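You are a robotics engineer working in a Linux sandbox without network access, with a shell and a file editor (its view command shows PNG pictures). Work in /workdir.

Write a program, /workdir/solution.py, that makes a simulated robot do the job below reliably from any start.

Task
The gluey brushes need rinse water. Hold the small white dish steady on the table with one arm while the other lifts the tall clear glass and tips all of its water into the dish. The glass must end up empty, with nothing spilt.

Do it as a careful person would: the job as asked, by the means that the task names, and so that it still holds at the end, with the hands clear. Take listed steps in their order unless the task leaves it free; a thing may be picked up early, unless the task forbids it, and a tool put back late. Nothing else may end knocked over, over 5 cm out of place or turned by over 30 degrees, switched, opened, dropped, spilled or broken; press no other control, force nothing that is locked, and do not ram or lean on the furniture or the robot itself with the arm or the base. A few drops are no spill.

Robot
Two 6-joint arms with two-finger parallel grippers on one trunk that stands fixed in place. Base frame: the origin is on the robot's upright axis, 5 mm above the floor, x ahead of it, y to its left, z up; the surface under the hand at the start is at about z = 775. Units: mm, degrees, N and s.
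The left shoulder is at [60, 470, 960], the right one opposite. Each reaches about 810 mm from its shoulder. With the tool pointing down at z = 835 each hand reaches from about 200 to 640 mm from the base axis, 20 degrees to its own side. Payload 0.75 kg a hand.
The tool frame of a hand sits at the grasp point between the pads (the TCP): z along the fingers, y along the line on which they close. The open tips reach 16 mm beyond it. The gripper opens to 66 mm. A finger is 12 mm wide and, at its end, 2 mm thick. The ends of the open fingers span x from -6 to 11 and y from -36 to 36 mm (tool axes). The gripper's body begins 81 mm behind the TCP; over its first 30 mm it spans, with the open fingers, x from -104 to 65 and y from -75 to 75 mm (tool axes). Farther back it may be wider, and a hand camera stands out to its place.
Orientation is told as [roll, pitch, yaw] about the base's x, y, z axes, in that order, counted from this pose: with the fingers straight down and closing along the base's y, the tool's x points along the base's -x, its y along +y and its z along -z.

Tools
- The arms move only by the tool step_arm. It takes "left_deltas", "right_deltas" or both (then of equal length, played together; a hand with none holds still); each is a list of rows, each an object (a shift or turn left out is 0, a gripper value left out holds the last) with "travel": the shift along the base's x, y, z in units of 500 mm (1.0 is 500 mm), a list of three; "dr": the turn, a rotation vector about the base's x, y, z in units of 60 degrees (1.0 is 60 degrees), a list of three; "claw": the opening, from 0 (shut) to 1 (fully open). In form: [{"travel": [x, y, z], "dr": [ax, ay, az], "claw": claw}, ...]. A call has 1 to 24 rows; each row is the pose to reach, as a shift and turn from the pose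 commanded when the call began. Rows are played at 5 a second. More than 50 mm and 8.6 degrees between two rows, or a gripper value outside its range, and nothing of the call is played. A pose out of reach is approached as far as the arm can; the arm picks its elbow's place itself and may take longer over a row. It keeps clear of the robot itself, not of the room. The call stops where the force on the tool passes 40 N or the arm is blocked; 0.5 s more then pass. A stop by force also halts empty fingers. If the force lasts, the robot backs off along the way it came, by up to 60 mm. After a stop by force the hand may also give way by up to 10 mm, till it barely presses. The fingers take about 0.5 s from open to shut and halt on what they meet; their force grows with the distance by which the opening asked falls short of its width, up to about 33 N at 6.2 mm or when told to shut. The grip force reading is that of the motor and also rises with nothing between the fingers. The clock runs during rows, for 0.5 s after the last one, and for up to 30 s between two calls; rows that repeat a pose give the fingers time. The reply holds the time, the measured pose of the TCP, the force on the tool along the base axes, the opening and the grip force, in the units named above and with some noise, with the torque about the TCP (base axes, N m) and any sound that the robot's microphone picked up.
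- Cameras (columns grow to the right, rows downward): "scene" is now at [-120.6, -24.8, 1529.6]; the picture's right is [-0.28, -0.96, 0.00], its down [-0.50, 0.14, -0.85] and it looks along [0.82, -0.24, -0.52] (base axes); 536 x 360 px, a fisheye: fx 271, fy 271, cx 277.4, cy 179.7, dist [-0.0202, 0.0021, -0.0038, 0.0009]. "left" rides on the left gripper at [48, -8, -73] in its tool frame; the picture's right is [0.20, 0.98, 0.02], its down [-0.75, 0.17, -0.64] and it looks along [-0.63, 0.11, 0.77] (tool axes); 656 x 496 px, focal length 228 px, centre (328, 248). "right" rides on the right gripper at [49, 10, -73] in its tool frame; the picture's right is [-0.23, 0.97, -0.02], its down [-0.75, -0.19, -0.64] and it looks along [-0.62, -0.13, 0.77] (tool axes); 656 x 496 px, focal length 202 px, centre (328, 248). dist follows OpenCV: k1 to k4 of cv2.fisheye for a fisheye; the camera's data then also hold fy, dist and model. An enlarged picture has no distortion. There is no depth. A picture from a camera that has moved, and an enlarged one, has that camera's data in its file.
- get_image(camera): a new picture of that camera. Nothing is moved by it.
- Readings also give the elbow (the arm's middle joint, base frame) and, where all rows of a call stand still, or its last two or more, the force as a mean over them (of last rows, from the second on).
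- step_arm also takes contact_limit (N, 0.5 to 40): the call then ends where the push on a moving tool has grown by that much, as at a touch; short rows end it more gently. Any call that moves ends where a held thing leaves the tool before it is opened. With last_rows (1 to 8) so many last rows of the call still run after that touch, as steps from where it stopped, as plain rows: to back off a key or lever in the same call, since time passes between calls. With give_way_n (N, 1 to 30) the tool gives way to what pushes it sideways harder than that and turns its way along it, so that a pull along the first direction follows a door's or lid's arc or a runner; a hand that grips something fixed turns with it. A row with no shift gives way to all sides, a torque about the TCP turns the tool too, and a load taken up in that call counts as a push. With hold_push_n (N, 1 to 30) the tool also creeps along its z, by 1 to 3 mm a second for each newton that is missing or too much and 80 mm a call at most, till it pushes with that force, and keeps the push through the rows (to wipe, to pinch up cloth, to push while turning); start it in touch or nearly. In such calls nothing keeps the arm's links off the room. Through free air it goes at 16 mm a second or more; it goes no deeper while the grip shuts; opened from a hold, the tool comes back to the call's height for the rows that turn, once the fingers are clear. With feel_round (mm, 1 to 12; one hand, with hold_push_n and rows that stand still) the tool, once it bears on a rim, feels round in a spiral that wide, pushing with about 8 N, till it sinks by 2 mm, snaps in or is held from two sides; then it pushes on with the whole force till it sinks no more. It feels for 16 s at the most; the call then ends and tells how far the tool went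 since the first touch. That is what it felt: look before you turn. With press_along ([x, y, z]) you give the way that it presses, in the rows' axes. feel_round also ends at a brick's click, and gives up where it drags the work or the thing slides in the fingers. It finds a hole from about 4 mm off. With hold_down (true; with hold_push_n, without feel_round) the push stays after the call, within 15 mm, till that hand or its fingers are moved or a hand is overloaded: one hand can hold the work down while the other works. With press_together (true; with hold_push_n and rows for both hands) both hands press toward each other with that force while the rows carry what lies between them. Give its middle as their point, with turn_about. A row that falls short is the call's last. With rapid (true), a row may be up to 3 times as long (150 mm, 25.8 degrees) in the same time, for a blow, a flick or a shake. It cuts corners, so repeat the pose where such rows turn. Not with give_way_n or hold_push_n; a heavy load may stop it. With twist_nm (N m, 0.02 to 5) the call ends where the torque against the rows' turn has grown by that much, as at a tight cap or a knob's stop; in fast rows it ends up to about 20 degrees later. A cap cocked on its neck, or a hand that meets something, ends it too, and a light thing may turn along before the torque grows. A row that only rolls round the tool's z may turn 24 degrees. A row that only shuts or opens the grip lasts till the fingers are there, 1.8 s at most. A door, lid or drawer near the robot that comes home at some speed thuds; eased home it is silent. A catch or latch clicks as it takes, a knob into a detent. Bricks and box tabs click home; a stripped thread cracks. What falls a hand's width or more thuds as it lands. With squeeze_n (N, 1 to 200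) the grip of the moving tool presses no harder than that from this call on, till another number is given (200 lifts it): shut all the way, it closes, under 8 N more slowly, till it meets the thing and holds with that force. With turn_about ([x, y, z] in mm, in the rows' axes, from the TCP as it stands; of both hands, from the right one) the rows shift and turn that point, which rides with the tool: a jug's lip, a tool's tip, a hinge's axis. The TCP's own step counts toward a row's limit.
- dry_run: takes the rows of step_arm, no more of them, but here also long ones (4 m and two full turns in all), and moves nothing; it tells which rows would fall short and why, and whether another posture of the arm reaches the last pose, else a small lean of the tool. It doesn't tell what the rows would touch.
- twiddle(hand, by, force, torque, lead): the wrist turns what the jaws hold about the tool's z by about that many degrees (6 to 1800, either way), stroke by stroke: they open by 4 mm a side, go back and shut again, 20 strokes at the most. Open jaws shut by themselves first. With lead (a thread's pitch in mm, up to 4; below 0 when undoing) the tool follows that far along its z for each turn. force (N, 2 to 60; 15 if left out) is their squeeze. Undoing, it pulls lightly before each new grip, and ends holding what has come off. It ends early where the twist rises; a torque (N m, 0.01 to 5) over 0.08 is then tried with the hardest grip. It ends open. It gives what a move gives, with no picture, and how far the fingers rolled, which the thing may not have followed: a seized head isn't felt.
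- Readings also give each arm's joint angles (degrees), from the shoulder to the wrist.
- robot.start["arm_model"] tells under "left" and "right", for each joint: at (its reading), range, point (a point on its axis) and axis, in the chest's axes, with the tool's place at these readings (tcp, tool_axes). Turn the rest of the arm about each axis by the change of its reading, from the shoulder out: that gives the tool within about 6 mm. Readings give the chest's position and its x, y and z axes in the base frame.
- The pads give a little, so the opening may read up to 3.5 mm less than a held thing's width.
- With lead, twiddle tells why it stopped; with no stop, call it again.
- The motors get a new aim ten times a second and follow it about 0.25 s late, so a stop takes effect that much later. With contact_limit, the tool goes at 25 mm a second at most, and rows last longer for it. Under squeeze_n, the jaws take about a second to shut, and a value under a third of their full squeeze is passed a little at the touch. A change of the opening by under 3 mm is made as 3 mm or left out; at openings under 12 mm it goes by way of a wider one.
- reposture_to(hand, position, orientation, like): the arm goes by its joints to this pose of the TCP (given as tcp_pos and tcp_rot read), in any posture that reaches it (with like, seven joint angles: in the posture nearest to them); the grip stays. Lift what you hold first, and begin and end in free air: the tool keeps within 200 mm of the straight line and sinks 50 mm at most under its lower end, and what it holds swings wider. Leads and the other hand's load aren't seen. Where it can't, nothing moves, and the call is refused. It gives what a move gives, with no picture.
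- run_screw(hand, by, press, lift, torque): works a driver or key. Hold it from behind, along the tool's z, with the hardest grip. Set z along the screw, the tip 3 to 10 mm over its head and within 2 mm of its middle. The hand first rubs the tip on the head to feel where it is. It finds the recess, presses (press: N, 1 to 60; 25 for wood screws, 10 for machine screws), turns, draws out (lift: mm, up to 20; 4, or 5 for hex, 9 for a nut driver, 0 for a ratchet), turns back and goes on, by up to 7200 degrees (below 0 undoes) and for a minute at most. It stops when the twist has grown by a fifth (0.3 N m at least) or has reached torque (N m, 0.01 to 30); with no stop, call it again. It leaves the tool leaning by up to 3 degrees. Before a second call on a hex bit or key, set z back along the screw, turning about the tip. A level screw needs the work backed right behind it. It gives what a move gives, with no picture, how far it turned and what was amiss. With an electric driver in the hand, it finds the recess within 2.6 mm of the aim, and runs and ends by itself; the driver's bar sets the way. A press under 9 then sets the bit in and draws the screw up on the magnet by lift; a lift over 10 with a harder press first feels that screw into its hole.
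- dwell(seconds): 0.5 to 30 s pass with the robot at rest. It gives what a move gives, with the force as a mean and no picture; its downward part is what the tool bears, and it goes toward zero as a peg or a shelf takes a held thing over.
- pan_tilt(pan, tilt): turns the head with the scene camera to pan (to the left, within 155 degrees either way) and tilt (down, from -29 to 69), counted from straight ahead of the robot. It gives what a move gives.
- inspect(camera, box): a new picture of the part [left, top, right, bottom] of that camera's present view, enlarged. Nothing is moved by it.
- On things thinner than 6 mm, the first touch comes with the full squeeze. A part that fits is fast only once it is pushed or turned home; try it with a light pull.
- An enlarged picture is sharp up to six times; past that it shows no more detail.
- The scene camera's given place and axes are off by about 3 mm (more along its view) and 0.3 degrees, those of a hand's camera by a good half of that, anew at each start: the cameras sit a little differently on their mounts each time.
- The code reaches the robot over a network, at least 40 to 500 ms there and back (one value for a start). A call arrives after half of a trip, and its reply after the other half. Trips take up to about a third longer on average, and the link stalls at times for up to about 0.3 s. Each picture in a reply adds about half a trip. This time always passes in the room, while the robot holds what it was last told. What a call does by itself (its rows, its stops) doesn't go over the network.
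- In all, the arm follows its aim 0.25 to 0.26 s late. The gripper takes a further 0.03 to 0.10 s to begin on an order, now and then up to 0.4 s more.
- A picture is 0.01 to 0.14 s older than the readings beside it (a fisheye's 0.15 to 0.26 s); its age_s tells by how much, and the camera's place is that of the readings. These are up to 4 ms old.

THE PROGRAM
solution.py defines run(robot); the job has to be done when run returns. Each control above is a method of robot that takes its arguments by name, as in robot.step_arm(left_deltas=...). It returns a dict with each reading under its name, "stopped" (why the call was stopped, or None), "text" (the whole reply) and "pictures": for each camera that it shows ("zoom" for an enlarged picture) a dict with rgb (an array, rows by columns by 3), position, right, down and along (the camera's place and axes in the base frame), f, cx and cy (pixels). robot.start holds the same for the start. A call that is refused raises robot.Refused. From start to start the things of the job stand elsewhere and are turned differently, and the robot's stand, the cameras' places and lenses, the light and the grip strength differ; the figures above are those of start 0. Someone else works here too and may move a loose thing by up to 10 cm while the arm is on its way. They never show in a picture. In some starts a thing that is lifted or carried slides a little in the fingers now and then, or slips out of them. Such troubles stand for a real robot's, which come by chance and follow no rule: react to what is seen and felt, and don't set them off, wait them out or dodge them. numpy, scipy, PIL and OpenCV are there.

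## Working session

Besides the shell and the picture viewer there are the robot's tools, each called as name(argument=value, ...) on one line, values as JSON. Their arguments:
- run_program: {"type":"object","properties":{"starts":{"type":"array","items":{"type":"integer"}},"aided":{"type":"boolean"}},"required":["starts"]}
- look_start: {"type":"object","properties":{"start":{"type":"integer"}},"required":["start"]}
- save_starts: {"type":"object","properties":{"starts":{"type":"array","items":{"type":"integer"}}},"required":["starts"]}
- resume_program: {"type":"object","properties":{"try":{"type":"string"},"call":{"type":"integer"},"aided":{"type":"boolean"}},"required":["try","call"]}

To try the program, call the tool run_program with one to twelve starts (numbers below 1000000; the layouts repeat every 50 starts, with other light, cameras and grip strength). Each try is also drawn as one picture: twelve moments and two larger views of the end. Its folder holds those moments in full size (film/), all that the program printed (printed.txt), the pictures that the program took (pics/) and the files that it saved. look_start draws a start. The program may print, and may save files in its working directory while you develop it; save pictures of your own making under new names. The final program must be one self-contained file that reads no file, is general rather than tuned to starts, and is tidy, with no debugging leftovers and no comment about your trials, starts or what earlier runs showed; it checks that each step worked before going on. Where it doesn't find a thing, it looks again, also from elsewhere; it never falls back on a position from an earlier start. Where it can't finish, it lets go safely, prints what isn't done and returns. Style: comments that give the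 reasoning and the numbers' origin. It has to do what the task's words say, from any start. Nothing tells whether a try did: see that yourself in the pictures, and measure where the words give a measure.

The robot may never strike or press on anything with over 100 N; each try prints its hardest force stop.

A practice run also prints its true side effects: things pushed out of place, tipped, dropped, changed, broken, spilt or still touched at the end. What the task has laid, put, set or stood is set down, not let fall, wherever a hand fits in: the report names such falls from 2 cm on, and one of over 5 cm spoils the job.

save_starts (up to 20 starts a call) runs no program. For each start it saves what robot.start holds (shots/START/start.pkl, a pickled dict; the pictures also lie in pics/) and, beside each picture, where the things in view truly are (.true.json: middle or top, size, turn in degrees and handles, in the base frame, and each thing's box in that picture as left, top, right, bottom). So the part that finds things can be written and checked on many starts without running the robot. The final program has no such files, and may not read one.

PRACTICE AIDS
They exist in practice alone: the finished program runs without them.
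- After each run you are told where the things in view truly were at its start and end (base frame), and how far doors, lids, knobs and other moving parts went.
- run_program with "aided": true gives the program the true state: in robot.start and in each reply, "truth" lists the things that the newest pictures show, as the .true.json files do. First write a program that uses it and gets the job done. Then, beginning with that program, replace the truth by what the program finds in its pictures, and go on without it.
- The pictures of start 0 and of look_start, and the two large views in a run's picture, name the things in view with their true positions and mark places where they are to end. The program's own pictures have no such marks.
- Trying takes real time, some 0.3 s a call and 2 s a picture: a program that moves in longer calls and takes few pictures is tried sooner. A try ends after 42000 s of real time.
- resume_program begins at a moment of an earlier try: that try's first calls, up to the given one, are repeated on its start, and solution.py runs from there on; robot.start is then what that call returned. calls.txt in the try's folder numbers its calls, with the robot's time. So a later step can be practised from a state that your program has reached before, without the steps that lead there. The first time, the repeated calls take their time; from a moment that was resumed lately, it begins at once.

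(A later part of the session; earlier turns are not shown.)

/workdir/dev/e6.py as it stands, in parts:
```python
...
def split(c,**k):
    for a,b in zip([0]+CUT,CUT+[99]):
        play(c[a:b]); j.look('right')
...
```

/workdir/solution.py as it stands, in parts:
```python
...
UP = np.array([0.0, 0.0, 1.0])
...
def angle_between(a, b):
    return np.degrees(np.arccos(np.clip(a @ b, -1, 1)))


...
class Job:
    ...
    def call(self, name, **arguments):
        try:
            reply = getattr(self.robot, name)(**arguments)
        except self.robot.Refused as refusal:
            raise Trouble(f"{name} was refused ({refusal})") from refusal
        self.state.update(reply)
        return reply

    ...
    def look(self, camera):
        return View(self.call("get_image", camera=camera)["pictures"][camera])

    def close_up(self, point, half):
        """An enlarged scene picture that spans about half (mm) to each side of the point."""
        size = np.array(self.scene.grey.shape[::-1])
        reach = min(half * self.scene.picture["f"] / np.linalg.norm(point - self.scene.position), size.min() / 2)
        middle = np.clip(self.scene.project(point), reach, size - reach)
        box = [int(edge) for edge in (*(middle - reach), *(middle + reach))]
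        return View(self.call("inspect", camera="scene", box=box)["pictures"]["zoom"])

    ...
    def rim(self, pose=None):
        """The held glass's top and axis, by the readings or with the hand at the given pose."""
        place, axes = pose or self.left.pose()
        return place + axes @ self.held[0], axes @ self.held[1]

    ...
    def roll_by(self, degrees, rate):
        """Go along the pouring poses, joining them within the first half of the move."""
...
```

run_program(starts=[125,126,127,128,130,131,132,134,135,136,137,138], aided=false)

```text
start 125: the program ran to its end; ended at 128 s after 96 calls; force stops 0; side effects: none; picture: runs/059_start125/film.png
truly, at the start (base frame, mm): tall glass middle [450.0, 103.0, 854.0], turned -27.0 degrees; small dish middle [425.0, -197.0, 793.0], turned -33.0 degrees; kitchen scale tare button middle [535.0, 183.0, 798.0], slid to -0.0 (shut 0.0, open 2.0); kitchen scale middle [592.0, 268.0, 788.0], turned -66.0 degrees; dial middle [666.0, 75.0, 827.0], turned to 0.0 degrees (shut 0.0, open 355.0); kitchen timer middle [666.0, 75.0, 796.0], turned -55.0 degrees; soft mop brush middle [542.0, -181.0, 786.0], turned -7.0 degrees; jar lid middle [662.0, -41.0, 802.0], turned -108.0 degrees; heart stamp middle [598.0, -146.0, 803.0], turned -51.0 degrees
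truly, at the end (base frame, mm): tall glass middle [453.0, 102.0, 854.0], turned -26.0 degrees; small dish middle [423.0, -199.0, 793.0], turned -36.0 degrees; kitchen scale middle [592.0, 268.0, 788.0], turned -66.0 degrees; magenta flake jar middle [628.0, -501.0, 795.0], turned -90.0 degrees; soft mop brush middle [542.0, -181.0, 786.0], turned -7.0 degrees; large black card middle [642.0, -599.0, 782.0], its own corners [[524.0, -465.0, 782.0], [545.0, -750.0, 781.0], [760.0, -734.0, 782.0], [739.0, -449.0, 782.0]], 100% lying open; paper sheet middle [663.0, -569.0, 781.0], its own corners [[543.0, -440.0, 781.0], [568.0, -718.0, 781.0], [783.0, -699.0, 781.0], [758.0, -420.0, 781.0]], 100% lying open; ring stamp middle [646.0, -232.0, 803.0], turned -106.0 degrees; paper sheet middle [672.0, -570.0, 781.0], its own corners [[552.0, -440.0, 781.0], [576.0, -719.0, 781.0], [791.0, -699.0, 784.0], [767.0, -421.0, 781.0]], 100% lying open
truly, parts that move: kitchen scale tare button slides from 0 (shut) to 2 (open) mm: -0 at the start, -0 to -0 on the way, -0 at the end; dial turns from 0 (shut) to 355 (open) degrees: 0 at the start, 0 to 0 on the way, 0 at the end
Done: the glass stands empty, its water is in the dish.

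start 126: the program ran to its end; ended at 160 s after 103 calls; force stops 0; side effects: none; picture: runs/059_start126/film.png
truly, at the start (base frame, mm): tall glass middle [307.0, 181.0, 852.0], turned 41.0 degrees; small dish middle [391.0, -187.0, 792.0], turned 124.0 degrees; soft mop brush middle [537.0, -216.0, 785.0], turned -170.0 degrees; kitchen scale tare button middle [517.0, 215.0, 797.0], slid to -0.0 (shut 0.0, open 2.0); ring stamp middle [591.0, -307.0, 802.0], turned -110.0 degrees; jar lid middle [645.0, -91.0, 801.0], turned -73.0 degrees; dial middle [631.0, 93.0, 825.0], turned to 0.0 degrees (shut 0.0, open 355.0); heart stamp middle [670.0, -246.0, 802.0], turned -110.0 degrees; kitchen timer middle [631.0, 93.0, 795.0], turned -56.0 degrees
truly, at the end (base frame, mm): tall glass middle [300.0, 183.0, 852.0], turned 37.0 degrees; small dish middle [396.0, -189.0, 792.0], turned 121.0 degrees; ring stamp middle [591.0, -307.0, 802.0], turned -110.0 degrees; soft mop brush middle [537.0, -216.0, 785.0], turned -170.0 degrees; kitchen scale middle [613.0, 250.0, 786.0], turned -103.0 degrees; large black card middle [633.0, -635.0, 780.0], its own corners [[515.0, -500.0, 780.0], [535.0, -785.0, 780.0], [750.0, -770.0, 781.0], [731.0, -485.0, 780.0]], 100% lying open; paper sheet middle [653.0, -605.0, 780.0], its own corners [[534.0, -475.0, 780.0], [558.0, -753.0, 780.0], [773.0, -735.0, 780.0], [749.0, -457.0, 780.0]], 100% lying open
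truly, parts that move: kitchen scale tare button slides from 0 (shut) to 2 (open) mm: -0 at the start, -0 to -0 on the way, -0 at the end; dial turns from 0 (shut) to 355 (open) degrees: 0 at the start, 0 to 0 on the way, 0 at the end
Done: the glass stands empty, its water is in the dish.

start 127: the program ran to its end; ended at 141 s after 105 calls; force stops 0; side effects: none; picture: runs/059_start127/film.png
truly, at the start (base frame, mm): tall glass middle [396.0, 222.0, 857.0], turned 153.0 degrees; small dish middle [445.0, -172.0, 796.0], turned -155.0 degrees; kitchen scale tare button middle [507.0, 190.0, 801.0], slid to -0.0 (shut 0.0, open 2.0); soft mop brush middle [536.0, -245.0, 790.0], turned -9.0 degrees; kitchen scale middle [598.0, 237.0, 791.0], turned -95.0 degrees; jar lid middle [647.0, -113.0, 805.0], turned -106.0 degrees; dial middle [674.0, 15.0, 829.0], turned to 0.0 degrees (shut 0.0, open 355.0); ring stamp middle [629.0, -307.0, 806.0], turned -47.0 degrees; heart stamp middle [667.0, -182.0, 806.0], turned -98.0 degrees; kitchen timer middle [674.0, 15.0, 799.0], turned -20.0 degrees
truly, at the end (base frame, mm): tall glass middle [404.0, 220.0, 857.0], turned 162.0 degrees; small dish middle [447.0, -172.0, 796.0], turned -156.0 degrees; soft mop brush middle [536.0, -245.0, 790.0], turned -9.0 degrees; kitchen scale middle [598.0, 237.0, 791.0], turned -95.0 degrees; magenta flake jar middle [617.0, -566.0, 798.0], turned -91.0 degrees; ring stamp middle [629.0, -307.0, 806.0], turned -47.0 degrees
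truly, parts that move: kitchen scale tare button slides from 0 (shut) to 2 (open) mm: -0 at the start, -0 to -0 on the way, -0 at the end; dial turns from 0 (shut) to 355 (open) degrees: 0 at the start, 0 to 0 on the way, 0 at the end
Done: the glass stands empty, its water is in the dish.

start 128: the program ran to its end; ended at 159 s after 99 calls; force stops 0; side effects: none; picture: runs/059_start128/film.png
truly, at the start (base frame, mm): tall glass middle [324.0, 248.0, 847.0], turned -83.0 degrees; small dish middle [514.0, 41.0, 787.0], turned 4.0 degrees; kitchen scale tare button middle [519.0, 331.0, 792.0], slid to -0.0 (shut 0.0, open 2.0); soft mop brush middle [574.0, -99.0, 780.0], turned -2.0 degrees; kitchen scale middle [608.0, 381.0, 781.0], turned -93.0 degrees; dial middle [676.0, 206.0, 820.0], turned to 0.0 degrees (shut 0.0, open 355.0); heart stamp middle [664.0, -37.0, 797.0], turned -147.0 degrees
truly, at the end (base frame, mm): tall glass middle [323.0, 246.0, 847.0], turned -84.0 degrees; small dish middle [508.0, 42.0, 787.0], turned 8.0 degrees; kitchen scale middle [608.0, 381.0, 781.0], turned -93.0 degrees; dial middle [676.0, 206.0, 820.0], turned to 0.0 degrees (shut 0.0, open 355.0); kitchen timer middle [676.0, 206.0, 790.0], turned -82.0 degrees; magenta flake jar middle [690.0, -408.0, 789.0], turned -85.0 degrees
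truly, parts that move: kitchen scale tare button slides from 0 (shut) to 2 (open) mm: -0 at the start, -0 to -0 on the way, -0 at the end; dial turns from 0 (shut) to 355 (open) degrees: 0 at the start, 0 to 0 on the way, 0 at the end
Done: the glass stands empty, its water is in the dish.

start 130: the program ran to its end; ended at 143 s after 116 calls; force stops 0; side effects: none; picture: runs/059_start130/film.png
truly, at the start (base frame, mm): tall glass middle [347.0, 116.0, 853.0], turned 18.0 degrees; small dish middle [442.0, -157.0, 793.0], turned -58.0 degrees; kitchen scale tare button middle [562.0, 209.0, 798.0], slid to -0.0 (shut 0.0, open 2.0); soft mop brush middle [578.0, -196.0, 787.0], turned -165.0 degrees; ring stamp middle [631.0, -167.0, 803.0], turned -59.0 degrees; dial middle [667.0, 105.0, 826.0], turned to 0.0 degrees (shut 0.0, open 355.0); heart stamp middle [659.0, -221.0, 803.0], turned -106.0 degrees; kitchen timer middle [667.0, 105.0, 796.0], turned -48.0 degrees; kitchen scale middle [641.0, 273.0, 787.0], turned -84.0 degrees
truly, at the end (base frame, mm): tall glass middle [348.0, 108.0, 853.0], turned 17.0 degrees; small dish middle [455.0, -208.0, 793.0], turned -51.0 degrees; kitchen scale middle [641.0, 273.0, 787.0], turned -84.0 degrees; soft mop brush middle [578.0, -196.0, 787.0], turned -166.0 degrees
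truly, parts that move: kitchen scale tare button slides from 0 (shut) to 2 (open) mm: -0 at the start, -0 to -0 on the way, -0 at the end; dial turns from 0 (shut) to 355 (open) degrees: 0 at the start, 0 to 0 on the way, 0 at the end
Trying again: the dish is not where it was.
Done: the glass stands empty, its water is in the dish.

start 131: the program ran to its end; ended at 138 s after 93 calls; force stops 0; side effects: none; picture: runs/059_start131/film.png
truly, at the start (base frame, mm): tall glass middle [420.0, 205.0, 851.0], turned 27.0 degrees; small dish middle [422.0, -64.0, 791.0], turned 1.0 degrees; kitchen scale tare button middle [560.0, 269.0, 795.0], slid to -0.0 (shut 0.0, open 2.0); soft mop brush middle [579.0, -136.0, 785.0], turned -165.0 degrees; heart stamp middle [624.0, -83.0, 801.0], turned -122.0 degrees; kitchen scale middle [639.0, 334.0, 785.0], turned -83.0 degrees
truly, at the end (base frame, mm): tall glass middle [422.0, 202.0, 851.0], turned 26.0 degrees; small dish middle [422.0, -63.0, 791.0], turned 1.0 degrees; kitchen scale middle [639.0, 334.0, 785.0], turned -83.0 degrees; kitchen scale tare button middle [560.0, 269.0, 795.0], slid to -0.0 (shut 0.0, open 2.0); magenta flake jar middle [687.0, -449.0, 793.0], turned -86.0 degrees
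truly, parts that move: kitchen scale tare button slides from 0 (shut) to 2 (open) mm: -0 at the start, -0 to -0 on the way, -0 at the end; dial turns from 0 (shut) to 355 (open) degrees: 0 at the start, 0 to 0 on the way, 0 at the end
Done: the glass stands empty, its water is in the dish.

start 132: the program ran to its end; ended at 136 s after 106 calls; force stops 0; side effects: none; picture: runs/059_start132/film.png
truly, at the start (base frame, mm): tall glass middle [316.0, 121.0, 855.0], turned -68.0 degrees; small dish middle [292.0, -207.0, 795.0], turned -37.0 degrees; kitchen scale tare button middle [538.0, 66.0, 800.0], slid to -0.0 (shut 0.0, open 2.0); soft mop brush middle [536.0, -296.0, 789.0], turned -12.0 degrees; kitchen scale middle [604.0, 144.0, 789.0], turned -73.0 degrees
truly, at the end (base frame, mm): tall glass middle [320.0, 117.0, 855.0], turned -67.0 degrees; small dish middle [298.0, -204.0, 795.0], turned -36.0 degrees; soft mop brush middle [536.0, -296.0, 789.0], turned -12.0 degrees; ring stamp middle [651.0, -365.0, 805.0], turned -66.0 degrees; magenta flake jar middle [603.0, -621.0, 797.0], turned -94.0 degrees
truly, parts that move: kitchen scale tare button slides from 0 (shut) to 2 (open) mm: -0 at the start, -0 to -0 on the way, -0 at the end; dial turns from 0 (shut) to 355 (open) degrees: 0 at the start, 0 to 0 on the way, 0 at the end
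Done: the glass stands empty, its water is in the dish.

start 134: the program ran to its end; ended at 144 s after 109 calls; force stops 0; side effects: none; picture: runs/059_start134/film.png
truly, at the start (base frame, mm): tall glass middle [438.0, 104.0, 846.0], turned 60.0 degrees; small dish middle [318.0, -117.0, 786.0], turned -150.0 degrees; soft mop brush middle [560.0, -238.0, 780.0], turned -5.0 degrees
truly, at the end (base frame, mm): tall glass middle [438.0, 102.0, 846.0], turned 62.0 degrees; small dish middle [382.0, -181.0, 786.0], turned -147.0 degrees; soft mop brush middle [560.0, -238.0, 780.0], turned -5.0 degrees; kitchen scale middle [625.0, 217.0, 780.0], turned -48.0 degrees; ring stamp middle [625.0, -239.0, 796.0], turned -75.0 degrees; magenta flake jar middle [663.0, -553.0, 788.0], turned -87.0 degrees
truly, parts that move: kitchen scale tare button slides from 0 (shut) to 2 (open) mm: -0 at the start, -0 to -0 on the way, -0 at the end; dial turns from 0 (shut) to 355 (open) degrees: 0 at the start, 0 to 0 on the way, 0 at the end
Trying again: the dish is not where it was.
Done: the glass stands empty, its water is in the dish.

start 135: the program ran to its end; ended at 122 s after 96 calls; force stops 0; side effects: none; picture: runs/059_start135/film.png
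truly, at the start (base frame, mm): tall glass middle [350.0, 83.0, 852.0], turned 120.0 degrees; small dish middle [469.0, -87.0, 791.0], turned 173.0 degrees; kitchen scale tare button middle [585.0, 137.0, 796.0], slid to -0.0 (shut 0.0, open 2.0); soft mop brush middle [548.0, -267.0, 785.0], turned -10.0 degrees; ring stamp middle [635.0, -297.0, 801.0], turned -97.0 degrees; heart stamp middle [668.0, -218.0, 801.0], turned -69.0 degrees; kitchen scale middle [672.0, 191.0, 786.0], turned -91.0 degrees; jar lid middle [681.0, -153.0, 800.0], turned -59.0 degrees
truly, at the end (base frame, mm): tall glass middle [351.0, 76.0, 852.0], turned 119.0 degrees; small dish middle [468.0, -72.0, 791.0], turned 175.0 degrees; soft mop brush middle [548.0, -267.0, 785.0], turned -10.0 degrees; ring stamp middle [635.0, -297.0, 801.0], turned -97.0 degrees; kitchen scale middle [672.0, 191.0, 786.0], turned -91.0 degrees
truly, parts that move: kitchen scale tare button slides from 0 (shut) to 2 (open) mm: -0 at the start, -0 to -0 on the way, -0 at the end; dial turns from 0 (shut) to 355 (open) degrees: 0 at the start, 0 to 0 on the way, 0 at the end
Done: the glass stands empty, its water is in the dish.

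start 136: the program ran to its end; ended at 160 s after 108 calls; force stops 0; side effects: none; picture: runs/059_start136/film.png
truly, at the start (base frame, mm): tall glass middle [346.0, 235.0, 851.0], turned -68.0 degrees; small dish middle [399.0, 50.0, 791.0], turned -49.0 degrees; kitchen scale middle [581.0, 299.0, 785.0], turned -66.0 degrees; kitchen scale tare button middle [525.0, 214.0, 795.0], slid to -0.0 (shut 0.0, open 2.0); dial middle [671.0, 163.0, 824.0], turned to 0.0 degrees (shut 0.0, open 355.0); soft mop brush middle [512.0, -157.0, 785.0], turned -4.0 degrees; heart stamp middle [582.0, -113.0, 801.0], turned -135.0 degrees; kitchen timer middle [671.0, 163.0, 794.0], turned -91.0 degrees; jar lid middle [631.0, -27.0, 800.0], turned -73.0 degrees; empty jar middle [631.0, -27.0, 790.0], turned -73.0 degrees; desk fan vanes middle [859.0, 234.0, 975.0], turned to 0.0 degrees (shut 0.0, open 180.0)
truly, at the end (base frame, mm): tall glass middle [343.0, 235.0, 851.0], turned -74.0 degrees; small dish middle [480.0, 28.0, 791.0], turned -51.0 degrees; kitchen scale middle [581.0, 299.0, 785.0], turned -66.0 degrees; magenta flake jar middle [612.0, -472.0, 793.0], turned -88.0 degrees; kitchen scale tare button middle [525.0, 214.0, 795.0], slid to -0.0 (shut 0.0, open 2.0); soft mop brush middle [512.0, -157.0, 785.0], turned -4.0 degrees; large black card middle [630.0, -571.0, 779.0], its own corners [[506.0, -441.0, 779.0], [540.0, -725.0, 779.0], [754.0, -700.0, 779.0], [721.0, -416.0, 779.0]], 100% lying open; paper sheet middle [649.0, -539.0, 779.0], its own corners [[524.0, -415.0, 779.0], [561.0, -692.0, 779.0], [775.0, -663.0, 779.0], [738.0, -387.0, 779.0]], 100% lying open; paper sheet middle [658.0, -540.0, 779.0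], its own corners [[533.0, -416.0, 779.0], [570.0, -693.0, 779.0], [784.0, -664.0, 782.0], [747.0, -387.0, 779.0]], 100% lying open; dial middle [671.0, 163.0, 824.0], turned to 0.0 degrees (shut 0.0, open 355.0)
truly, parts that move: kitchen scale tare button slides from 0 (shut) to 2 (open) mm: -0 at the start, -0 to -0 on the way, -0 at the end; dial turns from 0 (shut) to 355 (open) degrees: 0 at the start, 0 to 0 on the way, 0 at the end; desk fan vanes turns from 0 (shut) to 180 (open) degrees: 0 at the start, 0 to 0 on the way, 0 at the end
Trying again: the dish is not where it was.
Done: the glass stands empty, its water is in the dish.

start 137: the program ran to its end; ended at 146 s after 95 calls; force stops 0; side effects: none; picture: runs/059_start137/film.png
truly, at the start (base frame, mm): tall glass middle [393.0, 104.0, 863.0], turned 32.0 degrees; small dish middle [375.0, -192.0, 803.0], turned -45.0 degrees; kitchen scale tare button middle [578.0, 242.0, 808.0], slid to -0.0 (shut 0.0, open 2.0); soft mop brush middle [576.0, -195.0, 796.0], turned -5.0 degrees
truly, at the end (base frame, mm): tall glass middle [394.0, 106.0, 863.0], turned 33.0 degrees; small dish middle [373.0, -190.0, 803.0], turned -41.0 degrees; kitchen scale middle [671.0, 284.0, 797.0], turned -99.0 degrees; soft mop brush middle [576.0, -195.0, 796.0], turned -5.0 degrees
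truly, parts that move: kitchen scale tare button slides from 0 (shut) to 2 (open) mm: -0 at the start, -0 to -0 on the way, -0 at the end; dial turns from 0 (shut) to 355 (open) degrees: 0 at the start, 0 to 0 on the way, 0 at the end
Done: the glass stands empty, its water is in the dish.

start 138: the program ran to its end; ended at 126 s after 90 calls; force stops 0; side effects: none; picture: runs/059_start138/film.png
truly, at the start (base frame, mm): tall glass middle [527.0, -14.0, 857.0], turned -129.0 degrees; small dish middle [367.0, 23.0, 797.0], turned 68.0 degrees; soft mop brush middle [594.0, -226.0, 791.0], turned -10.0 degrees; heart stamp middle [687.0, -168.0, 806.0], turned -77.0 degrees
truly, at the end (base frame, mm): tall glass middle [526.0, -14.0, 857.0], turned -130.0 degrees; small dish middle [366.0, 20.0, 797.0], turned 63.0 degrees; soft mop brush middle [594.0, -226.0, 791.0], turned -10.0 degrees; kitchen scale middle [682.0, 234.0, 791.0], turned -90.0 degrees
truly, parts that move: kitchen scale tare button slides from 0 (shut) to 2 (open) mm: -0 at the start, -0 to -0 on the way, -0 at the end; dial turns from 0 (shut) to 355 (open) degrees: 0 at the start, 0 to 0 on the way, 0 at the end
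Done: the glass stands empty, its water is in the dish.
```

```bash
cd /workdir && cat > dev/ends.py <<'E'
import glob,sys
from PIL import Image,ImageDraw
runs=[r for p in sys.argv[2:] for r in sorted(glob.glob(f'runs/{p}'))]; S=int(sys.argv[1]); per=1600//(2*S)
m=Image.new('RGB',(2*S*per,S*((len(runs)+per-1)//per)))
for i,r in enumerate(runs):
    for k,f in enumerate(sorted(glob.glob(r+'/pics/*_zoom.png'))[-2:]):
        a=Image.open(f).convert('RGB').resize((S,S),Image.LANCZOS); ImageDraw.Draw(a).text((2,2),r.split('start')[1],fill=(255,0,0))
        m.paste(a,(S*(2*(i%per)+k),S*(i//per)))
m.save('dev/m1.png')
E
python3 dev/ends.py 260 '059*'
```

```text
(no output)
```

View /workdir/dev/m1.png

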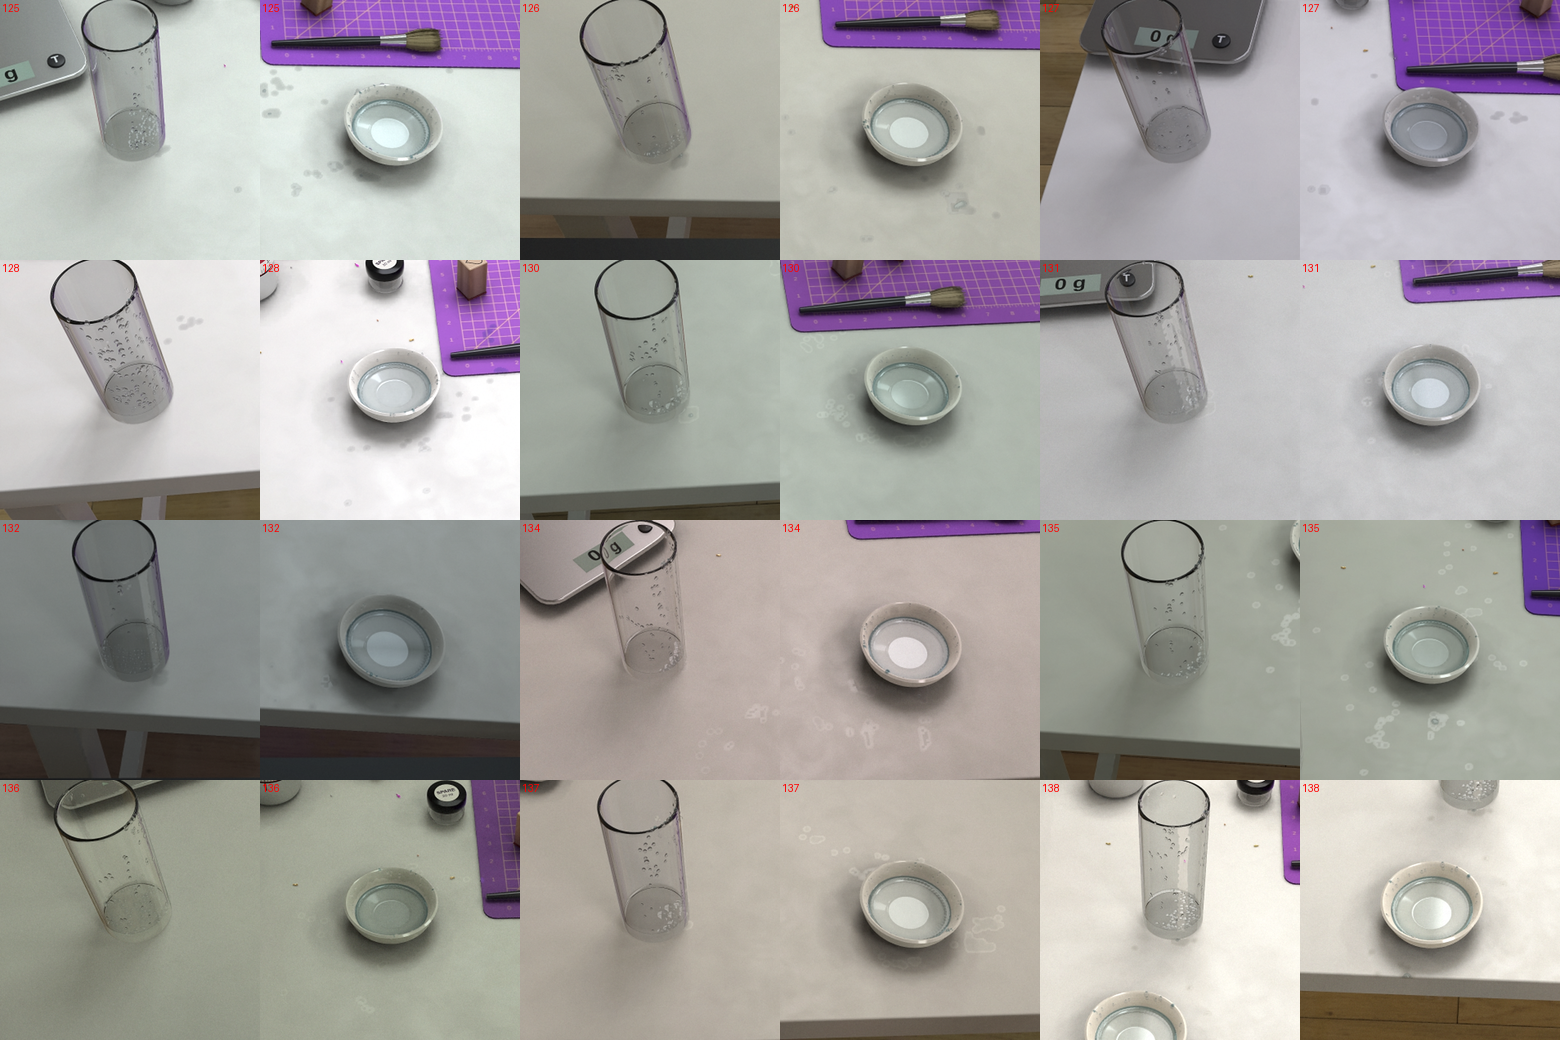

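```bash
cd /workdir && cp solution.py dev/final_candidate.py && grep -n dwell runs/056_start87/calls.txt && N=$(grep dwell runs/056_start87/calls.txt | head -1 | cut -d' ' -f1) && cat > dev/x_drain.py <<'E'
def shot():
    top,axis=j.rim(); j.look('left'); j.close_up(top+j.offset-60*axis,100); print(round(j.state['time']),round(angle_between(j.skew@axis,UP)))
shot()
j.call('dwell',seconds=20); shot()
j.roll_by(22,10); j.call('dwell',seconds=3); shot()
j.call('dwell',seconds=20); shot()
E
python3 dev/res.py 056_start87 $N dev/x_drain.py; echo $N
```

```text
61:61 78.7 s dwell
61
```

resume_program(try="056_start87", call=61, aided=true)

```text
start 87: the program ran to its end; ended at 129 s after 13 calls; force stops 0; side effects: jar of brushes tipped; flake dish is still touched; jar of brushes is still touched; picture: runs/060_start87/film.png
truly, at the start (base frame, mm): tall glass middle [393.0, 104.0, 863.0], turned 32.0 degrees; small dish middle [375.0, -192.0, 803.0], turned -45.0 degrees; soft mop brush middle [576.0, -195.0, 796.0], turned -5.0 degrees; ring stamp middle [631.0, -175.0, 813.0], turned -116.0 degrees; heart stamp middle [703.0, -219.0, 813.0], turned -84.0 degrees; jar lid middle [693.0, -65.0, 812.0], turned -34.0 degrees; pad lid middle [769.0, -325.0, 804.0], turned -77.0 degrees; mini stamp pad middle [769.0, -325.0, 799.0], turned -77.0 degrees; star stamp middle [778.0, -197.0, 813.0], turned -30.0 degrees; kitchen scale tare button middle [578.0, 242.0, 808.0], slid to -0.0 (shut 0.0, open 2.0)
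truly, at the end (base frame, mm): tall glass middle [431.0, -123.0, 890.0], turned -128.0 degrees; small dish middle [374.0, -128.0, 803.0], turned -41.0 degrees; soft mop brush middle [576.0, -195.0, 796.0], turned -5.0 degrees; ring stamp middle [631.0, -175.0, 813.0], turned -116.0 degrees; jar lid middle [693.0, -65.0, 812.0], turned -34.0 degrees; empty jar middle [693.0, -65.0, 802.0], turned -34.0 degrees; heart stamp middle [703.0, -219.0, 813.0], turned -84.0 degrees; dial middle [679.0, 122.0, 836.0], turned to 0.0 degrees (shut 0.0, open 355.0); kitchen timer middle [679.0, 122.0, 806.0], turned -102.0 degrees; star stamp middle [778.0, -197.0, 813.0], turned -30.0 degrees; pad lid middle [769.0, -325.0, 804.0], turned -77.0 degrees; mini stamp pad middle [769.0, -325.0, 799.0], turned -77.0 degrees; jar lid middle [812.0, 20.0, 816.0], turned -52.0 degrees; jar lid middle [844.0, -47.0, 816.0], turned -102.0 degrees; blister tray middle [814.0, -317.0, 799.0], turned -76.0 degrees; wooden jar tray middle [837.0, 11.0, 797.0], turned -110.0 degrees
truly, parts that move: kitchen scale tare button slides from 0 (shut) to 2 (open) mm: -0 at the start, -0 to -0 on the way, -0 at the end; dial turns from 0 (shut) to 355 (open) degrees: 0 at the start, 0 to 0 on the way, 0 at the end
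79 108
100 108
107 129
128 129
```

```bash
cd /workdir && cp dev/final_candidate.py solution.py && cat > dev/drain.py <<'E'
import pickle,sys
from PIL import Image
L=pickle.load(open(f'runs/{sys.argv[1]}/log.pkl','rb'))
Z=[Image.fromarray(e['pictures']['zoom']['rgb']) for e in L if e['call']=='inspect']
S=390; m=Image.new('RGB',(S*len(Z),S))
for i,z in enumerate(Z):
    w=z.size[0]; m.paste(z.crop((w//8,w//8,w*7//8,w*7//8)).resize((S,S),Image.LANCZOS),(S*i,0))
m.save('dev/m1.png')
E
python3 dev/drain.py 060_start87
```

```text
(no output)
```

View /workdir/dev/m1.png

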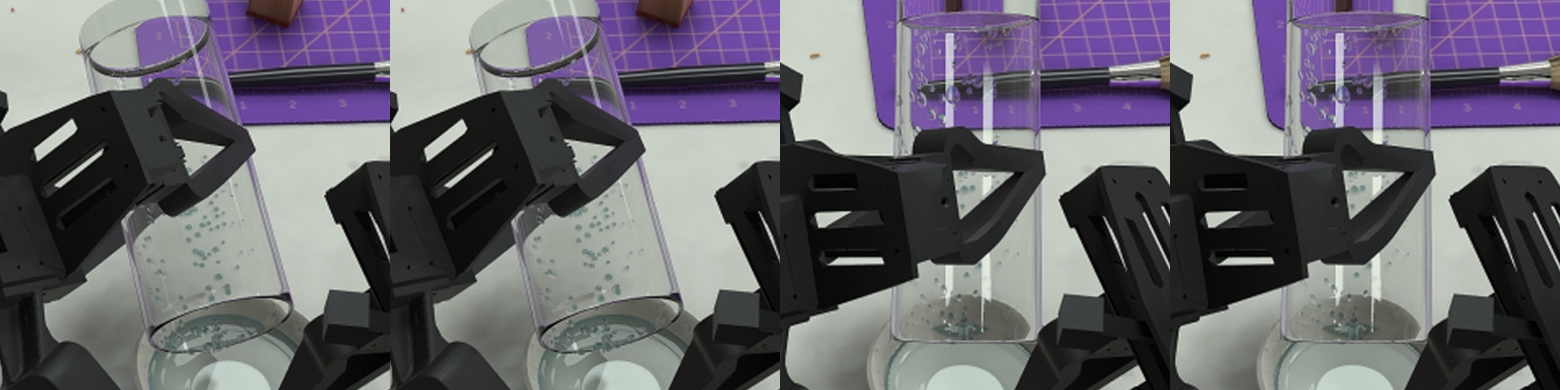

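```bash
cd /workdir && cat src/a_motion.py src/b_vision.py src/c_job.py | cmp - solution.py && cmp solution.py runs/059_start125/solution.py && echo "clean build, same as run 059"; grep -n -i -E "truth|pickle|open\(|dbg|trial" solution.py; wc -l solution.py
```

```text
clean build, same as run 059
953 solution.py
```

run_program(starts=[40,41,42,43,44,45,46,47,48,49], aided=false)

```text
start 40: the program ran to its end; ended at 116 s after 93 calls; force stops 0; side effects: none; picture: runs/061_start40/film.png
truly, at the start (base frame, mm): tall glass middle [384.0, 137.0, 853.0], turned -47.0 degrees; small dish middle [282.0, -79.0, 792.0], turned 105.0 degrees; kitchen scale tare button middle [565.0, 185.0, 797.0], slid to -0.0 (shut 0.0, open 2.0); soft mop brush middle [537.0, -205.0, 786.0], turned -12.0 degrees; kitchen scale middle [639.0, 255.0, 787.0], turned -79.0 degrees; jar lid middle [667.0, -74.0, 801.0], turned -66.0 degrees; dial middle [711.0, 125.0, 825.0], turned to 0.0 degrees (shut 0.0, open 355.0); ring stamp middle [652.0, -251.0, 802.0], turned -117.0 degrees; heart stamp middle [677.0, -172.0, 802.0], turned -132.0 degrees; kitchen timer middle [711.0, 125.0, 795.0], turned -107.0 degrees
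truly, at the end (base frame, mm): tall glass middle [388.0, 128.0, 853.0], turned -60.0 degrees; small dish middle [285.0, -77.0, 792.0], turned 105.0 degrees; magenta flake jar middle [601.0, -530.0, 794.0], turned -94.0 degrees; kitchen scale middle [639.0, 255.0, 787.0], turned -79.0 degrees; soft mop brush middle [537.0, -205.0, 786.0], turned -12.0 degrees; kitchen scale tare button middle [565.0, 185.0, 797.0], slid to -0.0 (shut 0.0, open 2.0); large black card middle [608.0, -630.0, 781.0], its own corners [[499.0, -488.0, 780.0], [501.0, -774.0, 780.0], [717.0, -772.0, 781.0], [715.0, -486.0, 781.0]], 100% lying open; paper sheet middle [631.0, -601.0, 780.0], its own corners [[520.0, -464.0, 780.0], [526.0, -743.0, 780.0], [742.0, -738.0, 780.0], [736.0, -459.0, 780.0]], 100% lying open; paper sheet middle [640.0, -602.0, 780.0], its own corners [[529.0, -465.0, 780.0], [535.0, -744.0, 780.0], [751.0, -739.0, 783.0], [745.0, -460.0, 780.0]], 100% lying open; ring stamp middle [652.0, -251.0, 802.0], turned -117.0 degrees
truly, parts that move: kitchen scale tare button slides from 0 (shut) to 2 (open) mm: -0 at the start, -0 to -0 on the way, -0 at the end; dial turns from 0 (shut) to 355 (open) degrees: 0 at the start, 0 to 0 on the way, 0 at the end
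Done: the glass stands empty, its water is in the dish.

start 41: the program ran to its end; ended at 117 s after 93 calls; force stops 0; side effects: none; picture: runs/061_start41/film.png
truly, at the start (base frame, mm): tall glass middle [373.0, 156.0, 853.0], turned -62.0 degrees; small dish middle [483.0, -3.0, 793.0], turned 177.0 degrees; soft mop brush middle [538.0, -257.0, 786.0], turned -175.0 degrees
truly, at the end (base frame, mm): tall glass middle [374.0, 152.0, 853.0], turned -64.0 degrees; small dish middle [482.0, -3.0, 793.0], turned 176.0 degrees; soft mop brush middle [538.0, -257.0, 786.0], turned -175.0 degrees; magenta flake jar middle [592.0, -583.0, 795.0], turned -96.0 degrees; ring stamp middle [617.0, -256.0, 803.0], turned -109.0 degrees; kitchen scale middle [701.0, 203.0, 787.0], turned -90.0 degrees; kitchen scale tare button middle [615.0, 148.0, 797.0], slid to -0.0 (shut 0.0, open 2.0)
truly, parts that move: kitchen scale tare button slides from 0 (shut) to 2 (open) mm: -0 at the start, -0 to -0 on the way, -0 at the end; dial turns from 0 (shut) to 355 (open) degrees: 0 at the start, 0 to 0 on the way, 0 at the end
Done: the glass stands empty, its water is in the dish.

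start 42: the program ran to its end; ended at 125 s after 93 calls; force stops 0; side effects: none; picture: runs/061_start42/film.png
truly, at the start (base frame, mm): tall glass middle [410.0, 315.0, 857.0], turned -145.0 degrees; small dish middle [442.0, 88.0, 797.0], turned -110.0 degrees; kitchen scale tare button middle [569.0, 310.0, 802.0], slid to -0.0 (shut 0.0, open 2.0); magenta flake jar middle [702.0, -406.0, 799.0], turned -84.0 degrees; large black card middle [728.0, -503.0, 785.0], its own corners [[595.0, -383.0, 785.0], [648.0, -664.0, 785.0], [860.0, -623.0, 786.0], [807.0, -342.0, 785.0]], 100% lying open; kitchen scale middle [648.0, 374.0, 791.0], turned -83.0 degrees; paper sheet middle [754.0, -470.0, 785.0], its own corners [[620.0, -355.0, 785.0], [676.0, -629.0, 785.0], [887.0, -585.0, 788.0], [831.0, -312.0, 785.0]], 100% lying open
truly, at the end (base frame, mm): tall glass middle [407.0, 317.0, 857.0], turned -146.0 degrees; small dish middle [443.0, 91.0, 797.0], turned -111.0 degrees; kitchen scale middle [648.0, 374.0, 791.0], turned -83.0 degrees; kitchen scale tare button middle [569.0, 310.0, 802.0], slid to -0.0 (shut 0.0, open 2.0); dial middle [695.0, 236.0, 830.0], turned to 0.0 degrees (shut 0.0, open 355.0); kitchen timer middle [695.0, 236.0, 800.0], turned -69.0 degrees; desk fan vanes middle [900.0, 315.0, 981.0], turned to 0.0 degrees (shut 0.0, open 180.0)
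truly, parts that move: kitchen scale tare button slides from 0 (shut) to 2 (open) mm: -0 at the start, -0 to -0 on the way, -0 at the end; dial turns from 0 (shut) to 355 (open) degrees: 0 at the start, 0 to 0 on the way, 0 at the end; desk fan vanes turns from 0 (shut) to 180 (open) degrees: 0 at the start, 0 to 0 on the way, 0 at the end
Done: the glass stands empty, its water is in the dish.

start 43: the program ran to its end; ended at 116 s after 92 calls; force stops 0; side effects: none; picture: runs/061_start43/film.png
truly, at the start (base frame, mm): tall glass middle [381.0, 194.0, 846.0], turned -91.0 degrees; small dish middle [501.0, 36.0, 785.0], turned 76.0 degrees; soft mop brush middle [561.0, -202.0, 779.0], turned -170.0 degrees; heart stamp middle [630.0, -123.0, 795.0], turned -77.0 degrees
truly, at the end (base frame, mm): tall glass middle [383.0, 198.0, 846.0], turned -92.0 degrees; small dish middle [502.0, 33.0, 785.0], turned 70.0 degrees; kitchen scale tare button middle [591.0, 227.0, 790.0], slid to -0.0 (shut 0.0, open 2.0); kitchen scale middle [688.0, 258.0, 780.0], turned -105.0 degrees; magenta flake jar middle [639.0, -524.0, 787.0], turned -92.0 degrees; soft mop brush middle [561.0, -202.0, 779.0], turned -170.0 degrees; ring stamp middle [644.0, -279.0, 795.0], turned -120.0 degrees
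truly, parts that move: kitchen scale tare button slides from 0 (shut) to 2 (open) mm: -0 at the start, -0 to -0 on the way, -0 at the end; dial turns from 0 (shut) to 355 (open) degrees: 0 at the start, 0 to 0 on the way, 0 at the end
Done: the glass stands empty, its water is in the dish.

start 44: the program ran to its end; ended at 160 s after 124 calls; force stops 0; side effects: none; picture: runs/061_start44/film.png
truly, at the start (base frame, mm): tall glass middle [313.0, 161.0, 859.0], turned 11.0 degrees; small dish middle [344.0, -44.0, 798.0], turned 123.0 degrees; kitchen scale tare button middle [570.0, 135.0, 803.0], slid to -0.0 (shut 0.0, open 2.0); kitchen scale middle [634.0, 215.0, 793.0], turned -71.0 degrees; dial middle [656.0, 52.0, 831.0], turned to 0.0 degrees (shut 0.0, open 355.0); soft mop brush middle [548.0, -236.0, 792.0], turned -7.0 degrees; kitchen timer middle [656.0, 52.0, 801.0], turned -28.0 degrees
truly, at the end (base frame, mm): tall glass middle [312.0, 157.0, 859.0], turned -10.0 degrees; small dish middle [347.0, -43.0, 798.0], turned 123.0 degrees; soft mop brush middle [548.0, -236.0, 792.0], turned -7.0 degrees; ring stamp middle [604.0, -244.0, 808.0], turned -83.0 degrees; kitchen scale middle [634.0, 215.0, 793.0], turned -71.0 degrees
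truly, parts that move: kitchen scale tare button slides from 0 (shut) to 2 (open) mm: -0 at the start, -0 to -0 on the way, -0 at the end; dial turns from 0 (shut) to 355 (open) degrees: 0 at the start, 0 to 0 on the way, 0 at the end
Trying again: the glass has slid in the fingers.
Done: the glass stands empty, its water is in the dish.

start 45: the program ran to its end; ended at 131 s after 94 calls; force stops 0; side effects: none; picture: runs/061_start45/film.png
truly, at the start (base frame, mm): tall glass middle [357.0, 86.0, 851.0], turned 92.0 degrees; small dish middle [334.0, -82.0, 791.0], turned 83.0 degrees; kitchen scale tare button middle [575.0, 91.0, 795.0], slid to -0.0 (shut 0.0, open 2.0); soft mop brush middle [601.0, -268.0, 785.0], turned -3.0 degrees; kitchen scale middle [622.0, 182.0, 785.0], turned -60.0 degrees; jar lid middle [698.0, -133.0, 799.0], turned -38.0 degrees
truly, at the end (base frame, mm): tall glass middle [363.0, 85.0, 851.0], turned 93.0 degrees; small dish middle [334.0, -84.0, 791.0], turned 77.0 degrees; soft mop brush middle [601.0, -268.0, 785.0], turned -3.0 degrees; kitchen scale middle [622.0, 182.0, 785.0], turned -60.0 degrees
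truly, parts that move: kitchen scale tare button slides from 0 (shut) to 2 (open) mm: -0 at the start, -0 to -0 on the way, -0 at the end; dial turns from 0 (shut) to 355 (open) degrees: 0 at the start, 0 to 0 on the way, 0 at the end
Done: the glass stands empty, its water is in the dish.

start 46: the program ran to its end; ended at 115 s after 95 calls; force stops 0; side effects: none; picture: runs/061_start46/film.png
truly, at the start (base frame, mm): tall glass middle [437.0, 188.0, 853.0], turned -135.0 degrees; small dish middle [339.0, -74.0, 792.0], turned 90.0 degrees; kitchen scale tare button middle [571.0, 181.0, 797.0], slid to -0.0 (shut 0.0, open 2.0); kitchen scale middle [661.0, 229.0, 787.0], turned -94.0 degrees; soft mop brush middle [557.0, -242.0, 786.0], turned -173.0 degrees
truly, at the end (base frame, mm): tall glass middle [429.0, 199.0, 853.0], turned -120.0 degrees; small dish middle [342.0, -75.0, 792.0], turned 86.0 degrees; soft mop brush middle [557.0, -242.0, 786.0], turned -173.0 degrees; ring stamp middle [624.0, -338.0, 802.0], turned -17.0 degrees; kitchen scale middle [661.0, 229.0, 787.0], turned -94.0 degrees; magenta flake jar middle [623.0, -566.0, 794.0], turned -94.0 degrees
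truly, parts that move: kitchen scale tare button slides from 0 (shut) to 2 (open) mm: -0 at the start, -0 to -0 on the way, -0 at the end; dial turns from 0 (shut) to 355 (open) degrees: 0 at the start, 0 to 0 on the way, 0 at the end
Done: the glass stands empty, its water is in the dish.

start 47: the program ran to its end; ended at 144 s after 96 calls; force stops 0; side effects: none; picture: runs/061_start47/film.png
truly, at the start (base frame, mm): tall glass middle [436.0, 130.0, 852.0], turned 151.0 degrees; small dish middle [526.0, -248.0, 792.0], turned 72.0 degrees; soft mop brush middle [635.0, -264.0, 785.0], turned -165.0 degrees; ring stamp middle [690.0, -264.0, 801.0], turned -75.0 degrees; heart stamp middle [710.0, -208.0, 801.0], turned -75.0 degrees
truly, at the end (base frame, mm): tall glass middle [440.0, 122.0, 852.0], turned 143.0 degrees; small dish middle [521.0, -249.0, 792.0], turned 74.0 degrees; soft mop brush middle [635.0, -264.0, 785.0], turned -165.0 degrees
truly, parts that move: dial turns from 0 (shut) to 355 (open) degrees: 0 at the start, 0 to 0 on the way, 0 at the end; kitchen scale tare button slides from 0 (shut) to 2 (open) mm: -0 at the start, -0 to -0 on the way, -0 at the end; desk fan speed dial turns from 0 (shut) to 120 (open) degrees: 0 at the start, 0 to 0 on the way, 0 at the end
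Done: the glass stands empty, its water is in the dish.

start 48: the program ran to its end; ended at 144 s after 90 calls; force stops 0; side effects: none; picture: runs/061_start48/film.png
truly, at the start (base frame, mm): tall glass middle [476.0, 292.0, 848.0], turned 139.0 degrees; small dish middle [328.0, 40.0, 787.0], turned -121.0 degrees; soft mop brush middle [571.0, -138.0, 781.0], turned -166.0 degrees; dial middle [632.0, 175.0, 821.0], turned to 0.0 degrees (shut 0.0, open 355.0); kitchen scale middle [651.0, 352.0, 782.0], turned -88.0 degrees
truly, at the end (base frame, mm): tall glass middle [475.0, 293.0, 848.0], turned 137.0 degrees; small dish middle [329.0, 39.0, 787.0], turned -123.0 degrees; kitchen scale middle [651.0, 352.0, 782.0], turned -88.0 degrees; magenta flake jar middle [677.0, -451.0, 789.0], turned -86.0 degrees; dial middle [632.0, 175.0, 821.0], turned to 0.0 degrees (shut 0.0, open 355.0)
truly, parts that move: dial turns from 0 (shut) to 355 (open) degrees: 0 at the start, 0 to 0 on the way, 0 at the end; kitchen scale tare button slides from 0 (shut) to 2 (open) mm: -0 at the start, -0 to -0 on the way, -0 at the end; desk fan speed dial turns from 0 (shut) to 120 (open) degrees: 0 at the start, 0 to 0 on the way, 0 at the end; desk fan vanes turns from 0 (shut) to 180 (open) degrees: 0 at the start, 0 to 0 on the way, 0 at the end
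Done: the glass stands empty, its water is in the dish.

start 49: the program ran to its end; ended at 121 s after 95 calls; force stops 0; side effects: none; picture: runs/061_start49/film.png
truly, at the start (base frame, mm): tall glass middle [478.0, 16.0, 855.0], turned 74.0 degrees; small dish middle [334.0, -149.0, 795.0], turned -102.0 degrees; soft mop brush middle [547.0, -277.0, 788.0], turned -169.0 degrees; heart stamp middle [605.0, -217.0, 804.0], turned -145.0 degrees; ring stamp middle [656.0, -307.0, 804.0], turned -91.0 degrees; kitchen scale tare button middle [514.0, 151.0, 799.0], slid to -0.0 (shut 0.0, open 2.0); jar lid middle [660.0, -126.0, 803.0], turned -47.0 degrees; star stamp middle [702.0, -207.0, 804.0], turned -39.0 degrees; mini stamp pad middle [738.0, -408.0, 791.0], turned -77.0 degrees; kitchen scale middle [603.0, 201.0, 789.0], turned -93.0 degrees
truly, at the end (base frame, mm): tall glass middle [482.0, 10.0, 855.0], turned 59.0 degrees; small dish middle [335.0, -150.0, 795.0], turned -104.0 degrees; soft mop brush middle [547.0, -277.0, 788.0], turned -169.0 degrees; magenta flake jar middle [642.0, -593.0, 797.0], turned -88.0 degrees; ring stamp middle [656.0, -307.0, 804.0], turned -91.0 degrees; heart stamp middle [605.0, -217.0, 804.0], turned -145.0 degrees; kitchen scale middle [603.0, 201.0, 789.0], turned -93.0 degrees
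truly, parts that move: kitchen scale tare button slides from 0 (shut) to 2 (open) mm: -0 at the start, -0 to -0 on the way, -0 at the end; dial turns from 0 (shut) to 355 (open) degrees: 0 at the start, 0 to 0 on the way, 0 at the end
Done: the glass stands empty, its water is in the dish.
```

```bash
cd /workdir && python3 dev/ends.py 200 '061*' && python3 - <<'E'
import glob,json
from PIL import Image,ImageDraw
runs=sorted(glob.glob('runs/061*')); S=260
m=Image.new('RGB',(5*S,2*S+196))
for i,r in enumerate(runs):
    f=sorted(glob.glob(r+'/pics/*_zoom.png'))[-9]
    a=Image.open(f).convert('RGB').resize((S,S),Image.LANCZOS); ImageDraw.Draw(a).text((2,2),r.split('start')[1],fill=(255,0,0))
    m.paste(a,(S*(i%5),S*(i//5)))
fs=sorted(glob.glob('runs/061_start44/pics/*_left.png'))[1:]
ns=[int(f.split('/')[-1][:3]) for f in fs]; k=next(i for i in range(len(ns)-1) if ns[i+1]-ns[i]>12)
for i,f in enumerate(fs[max(k-3,0):k+2]):
    a=Image.open(f).convert('RGB').resize((S,196)); p=json.load(open(f[:-3]+'json'))['position']
    ImageDraw.Draw(a).text((2,184),'44: '+f.split('/')[-1][:3]+' '+str([round(x) for x in p]),fill=(255,0,0)); m.paste(a,(S*i,2*S))
m.save('dev/m2.png')
E
cmp solution.py runs/061_start40/solution.py && echo same
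```

```text
same
```

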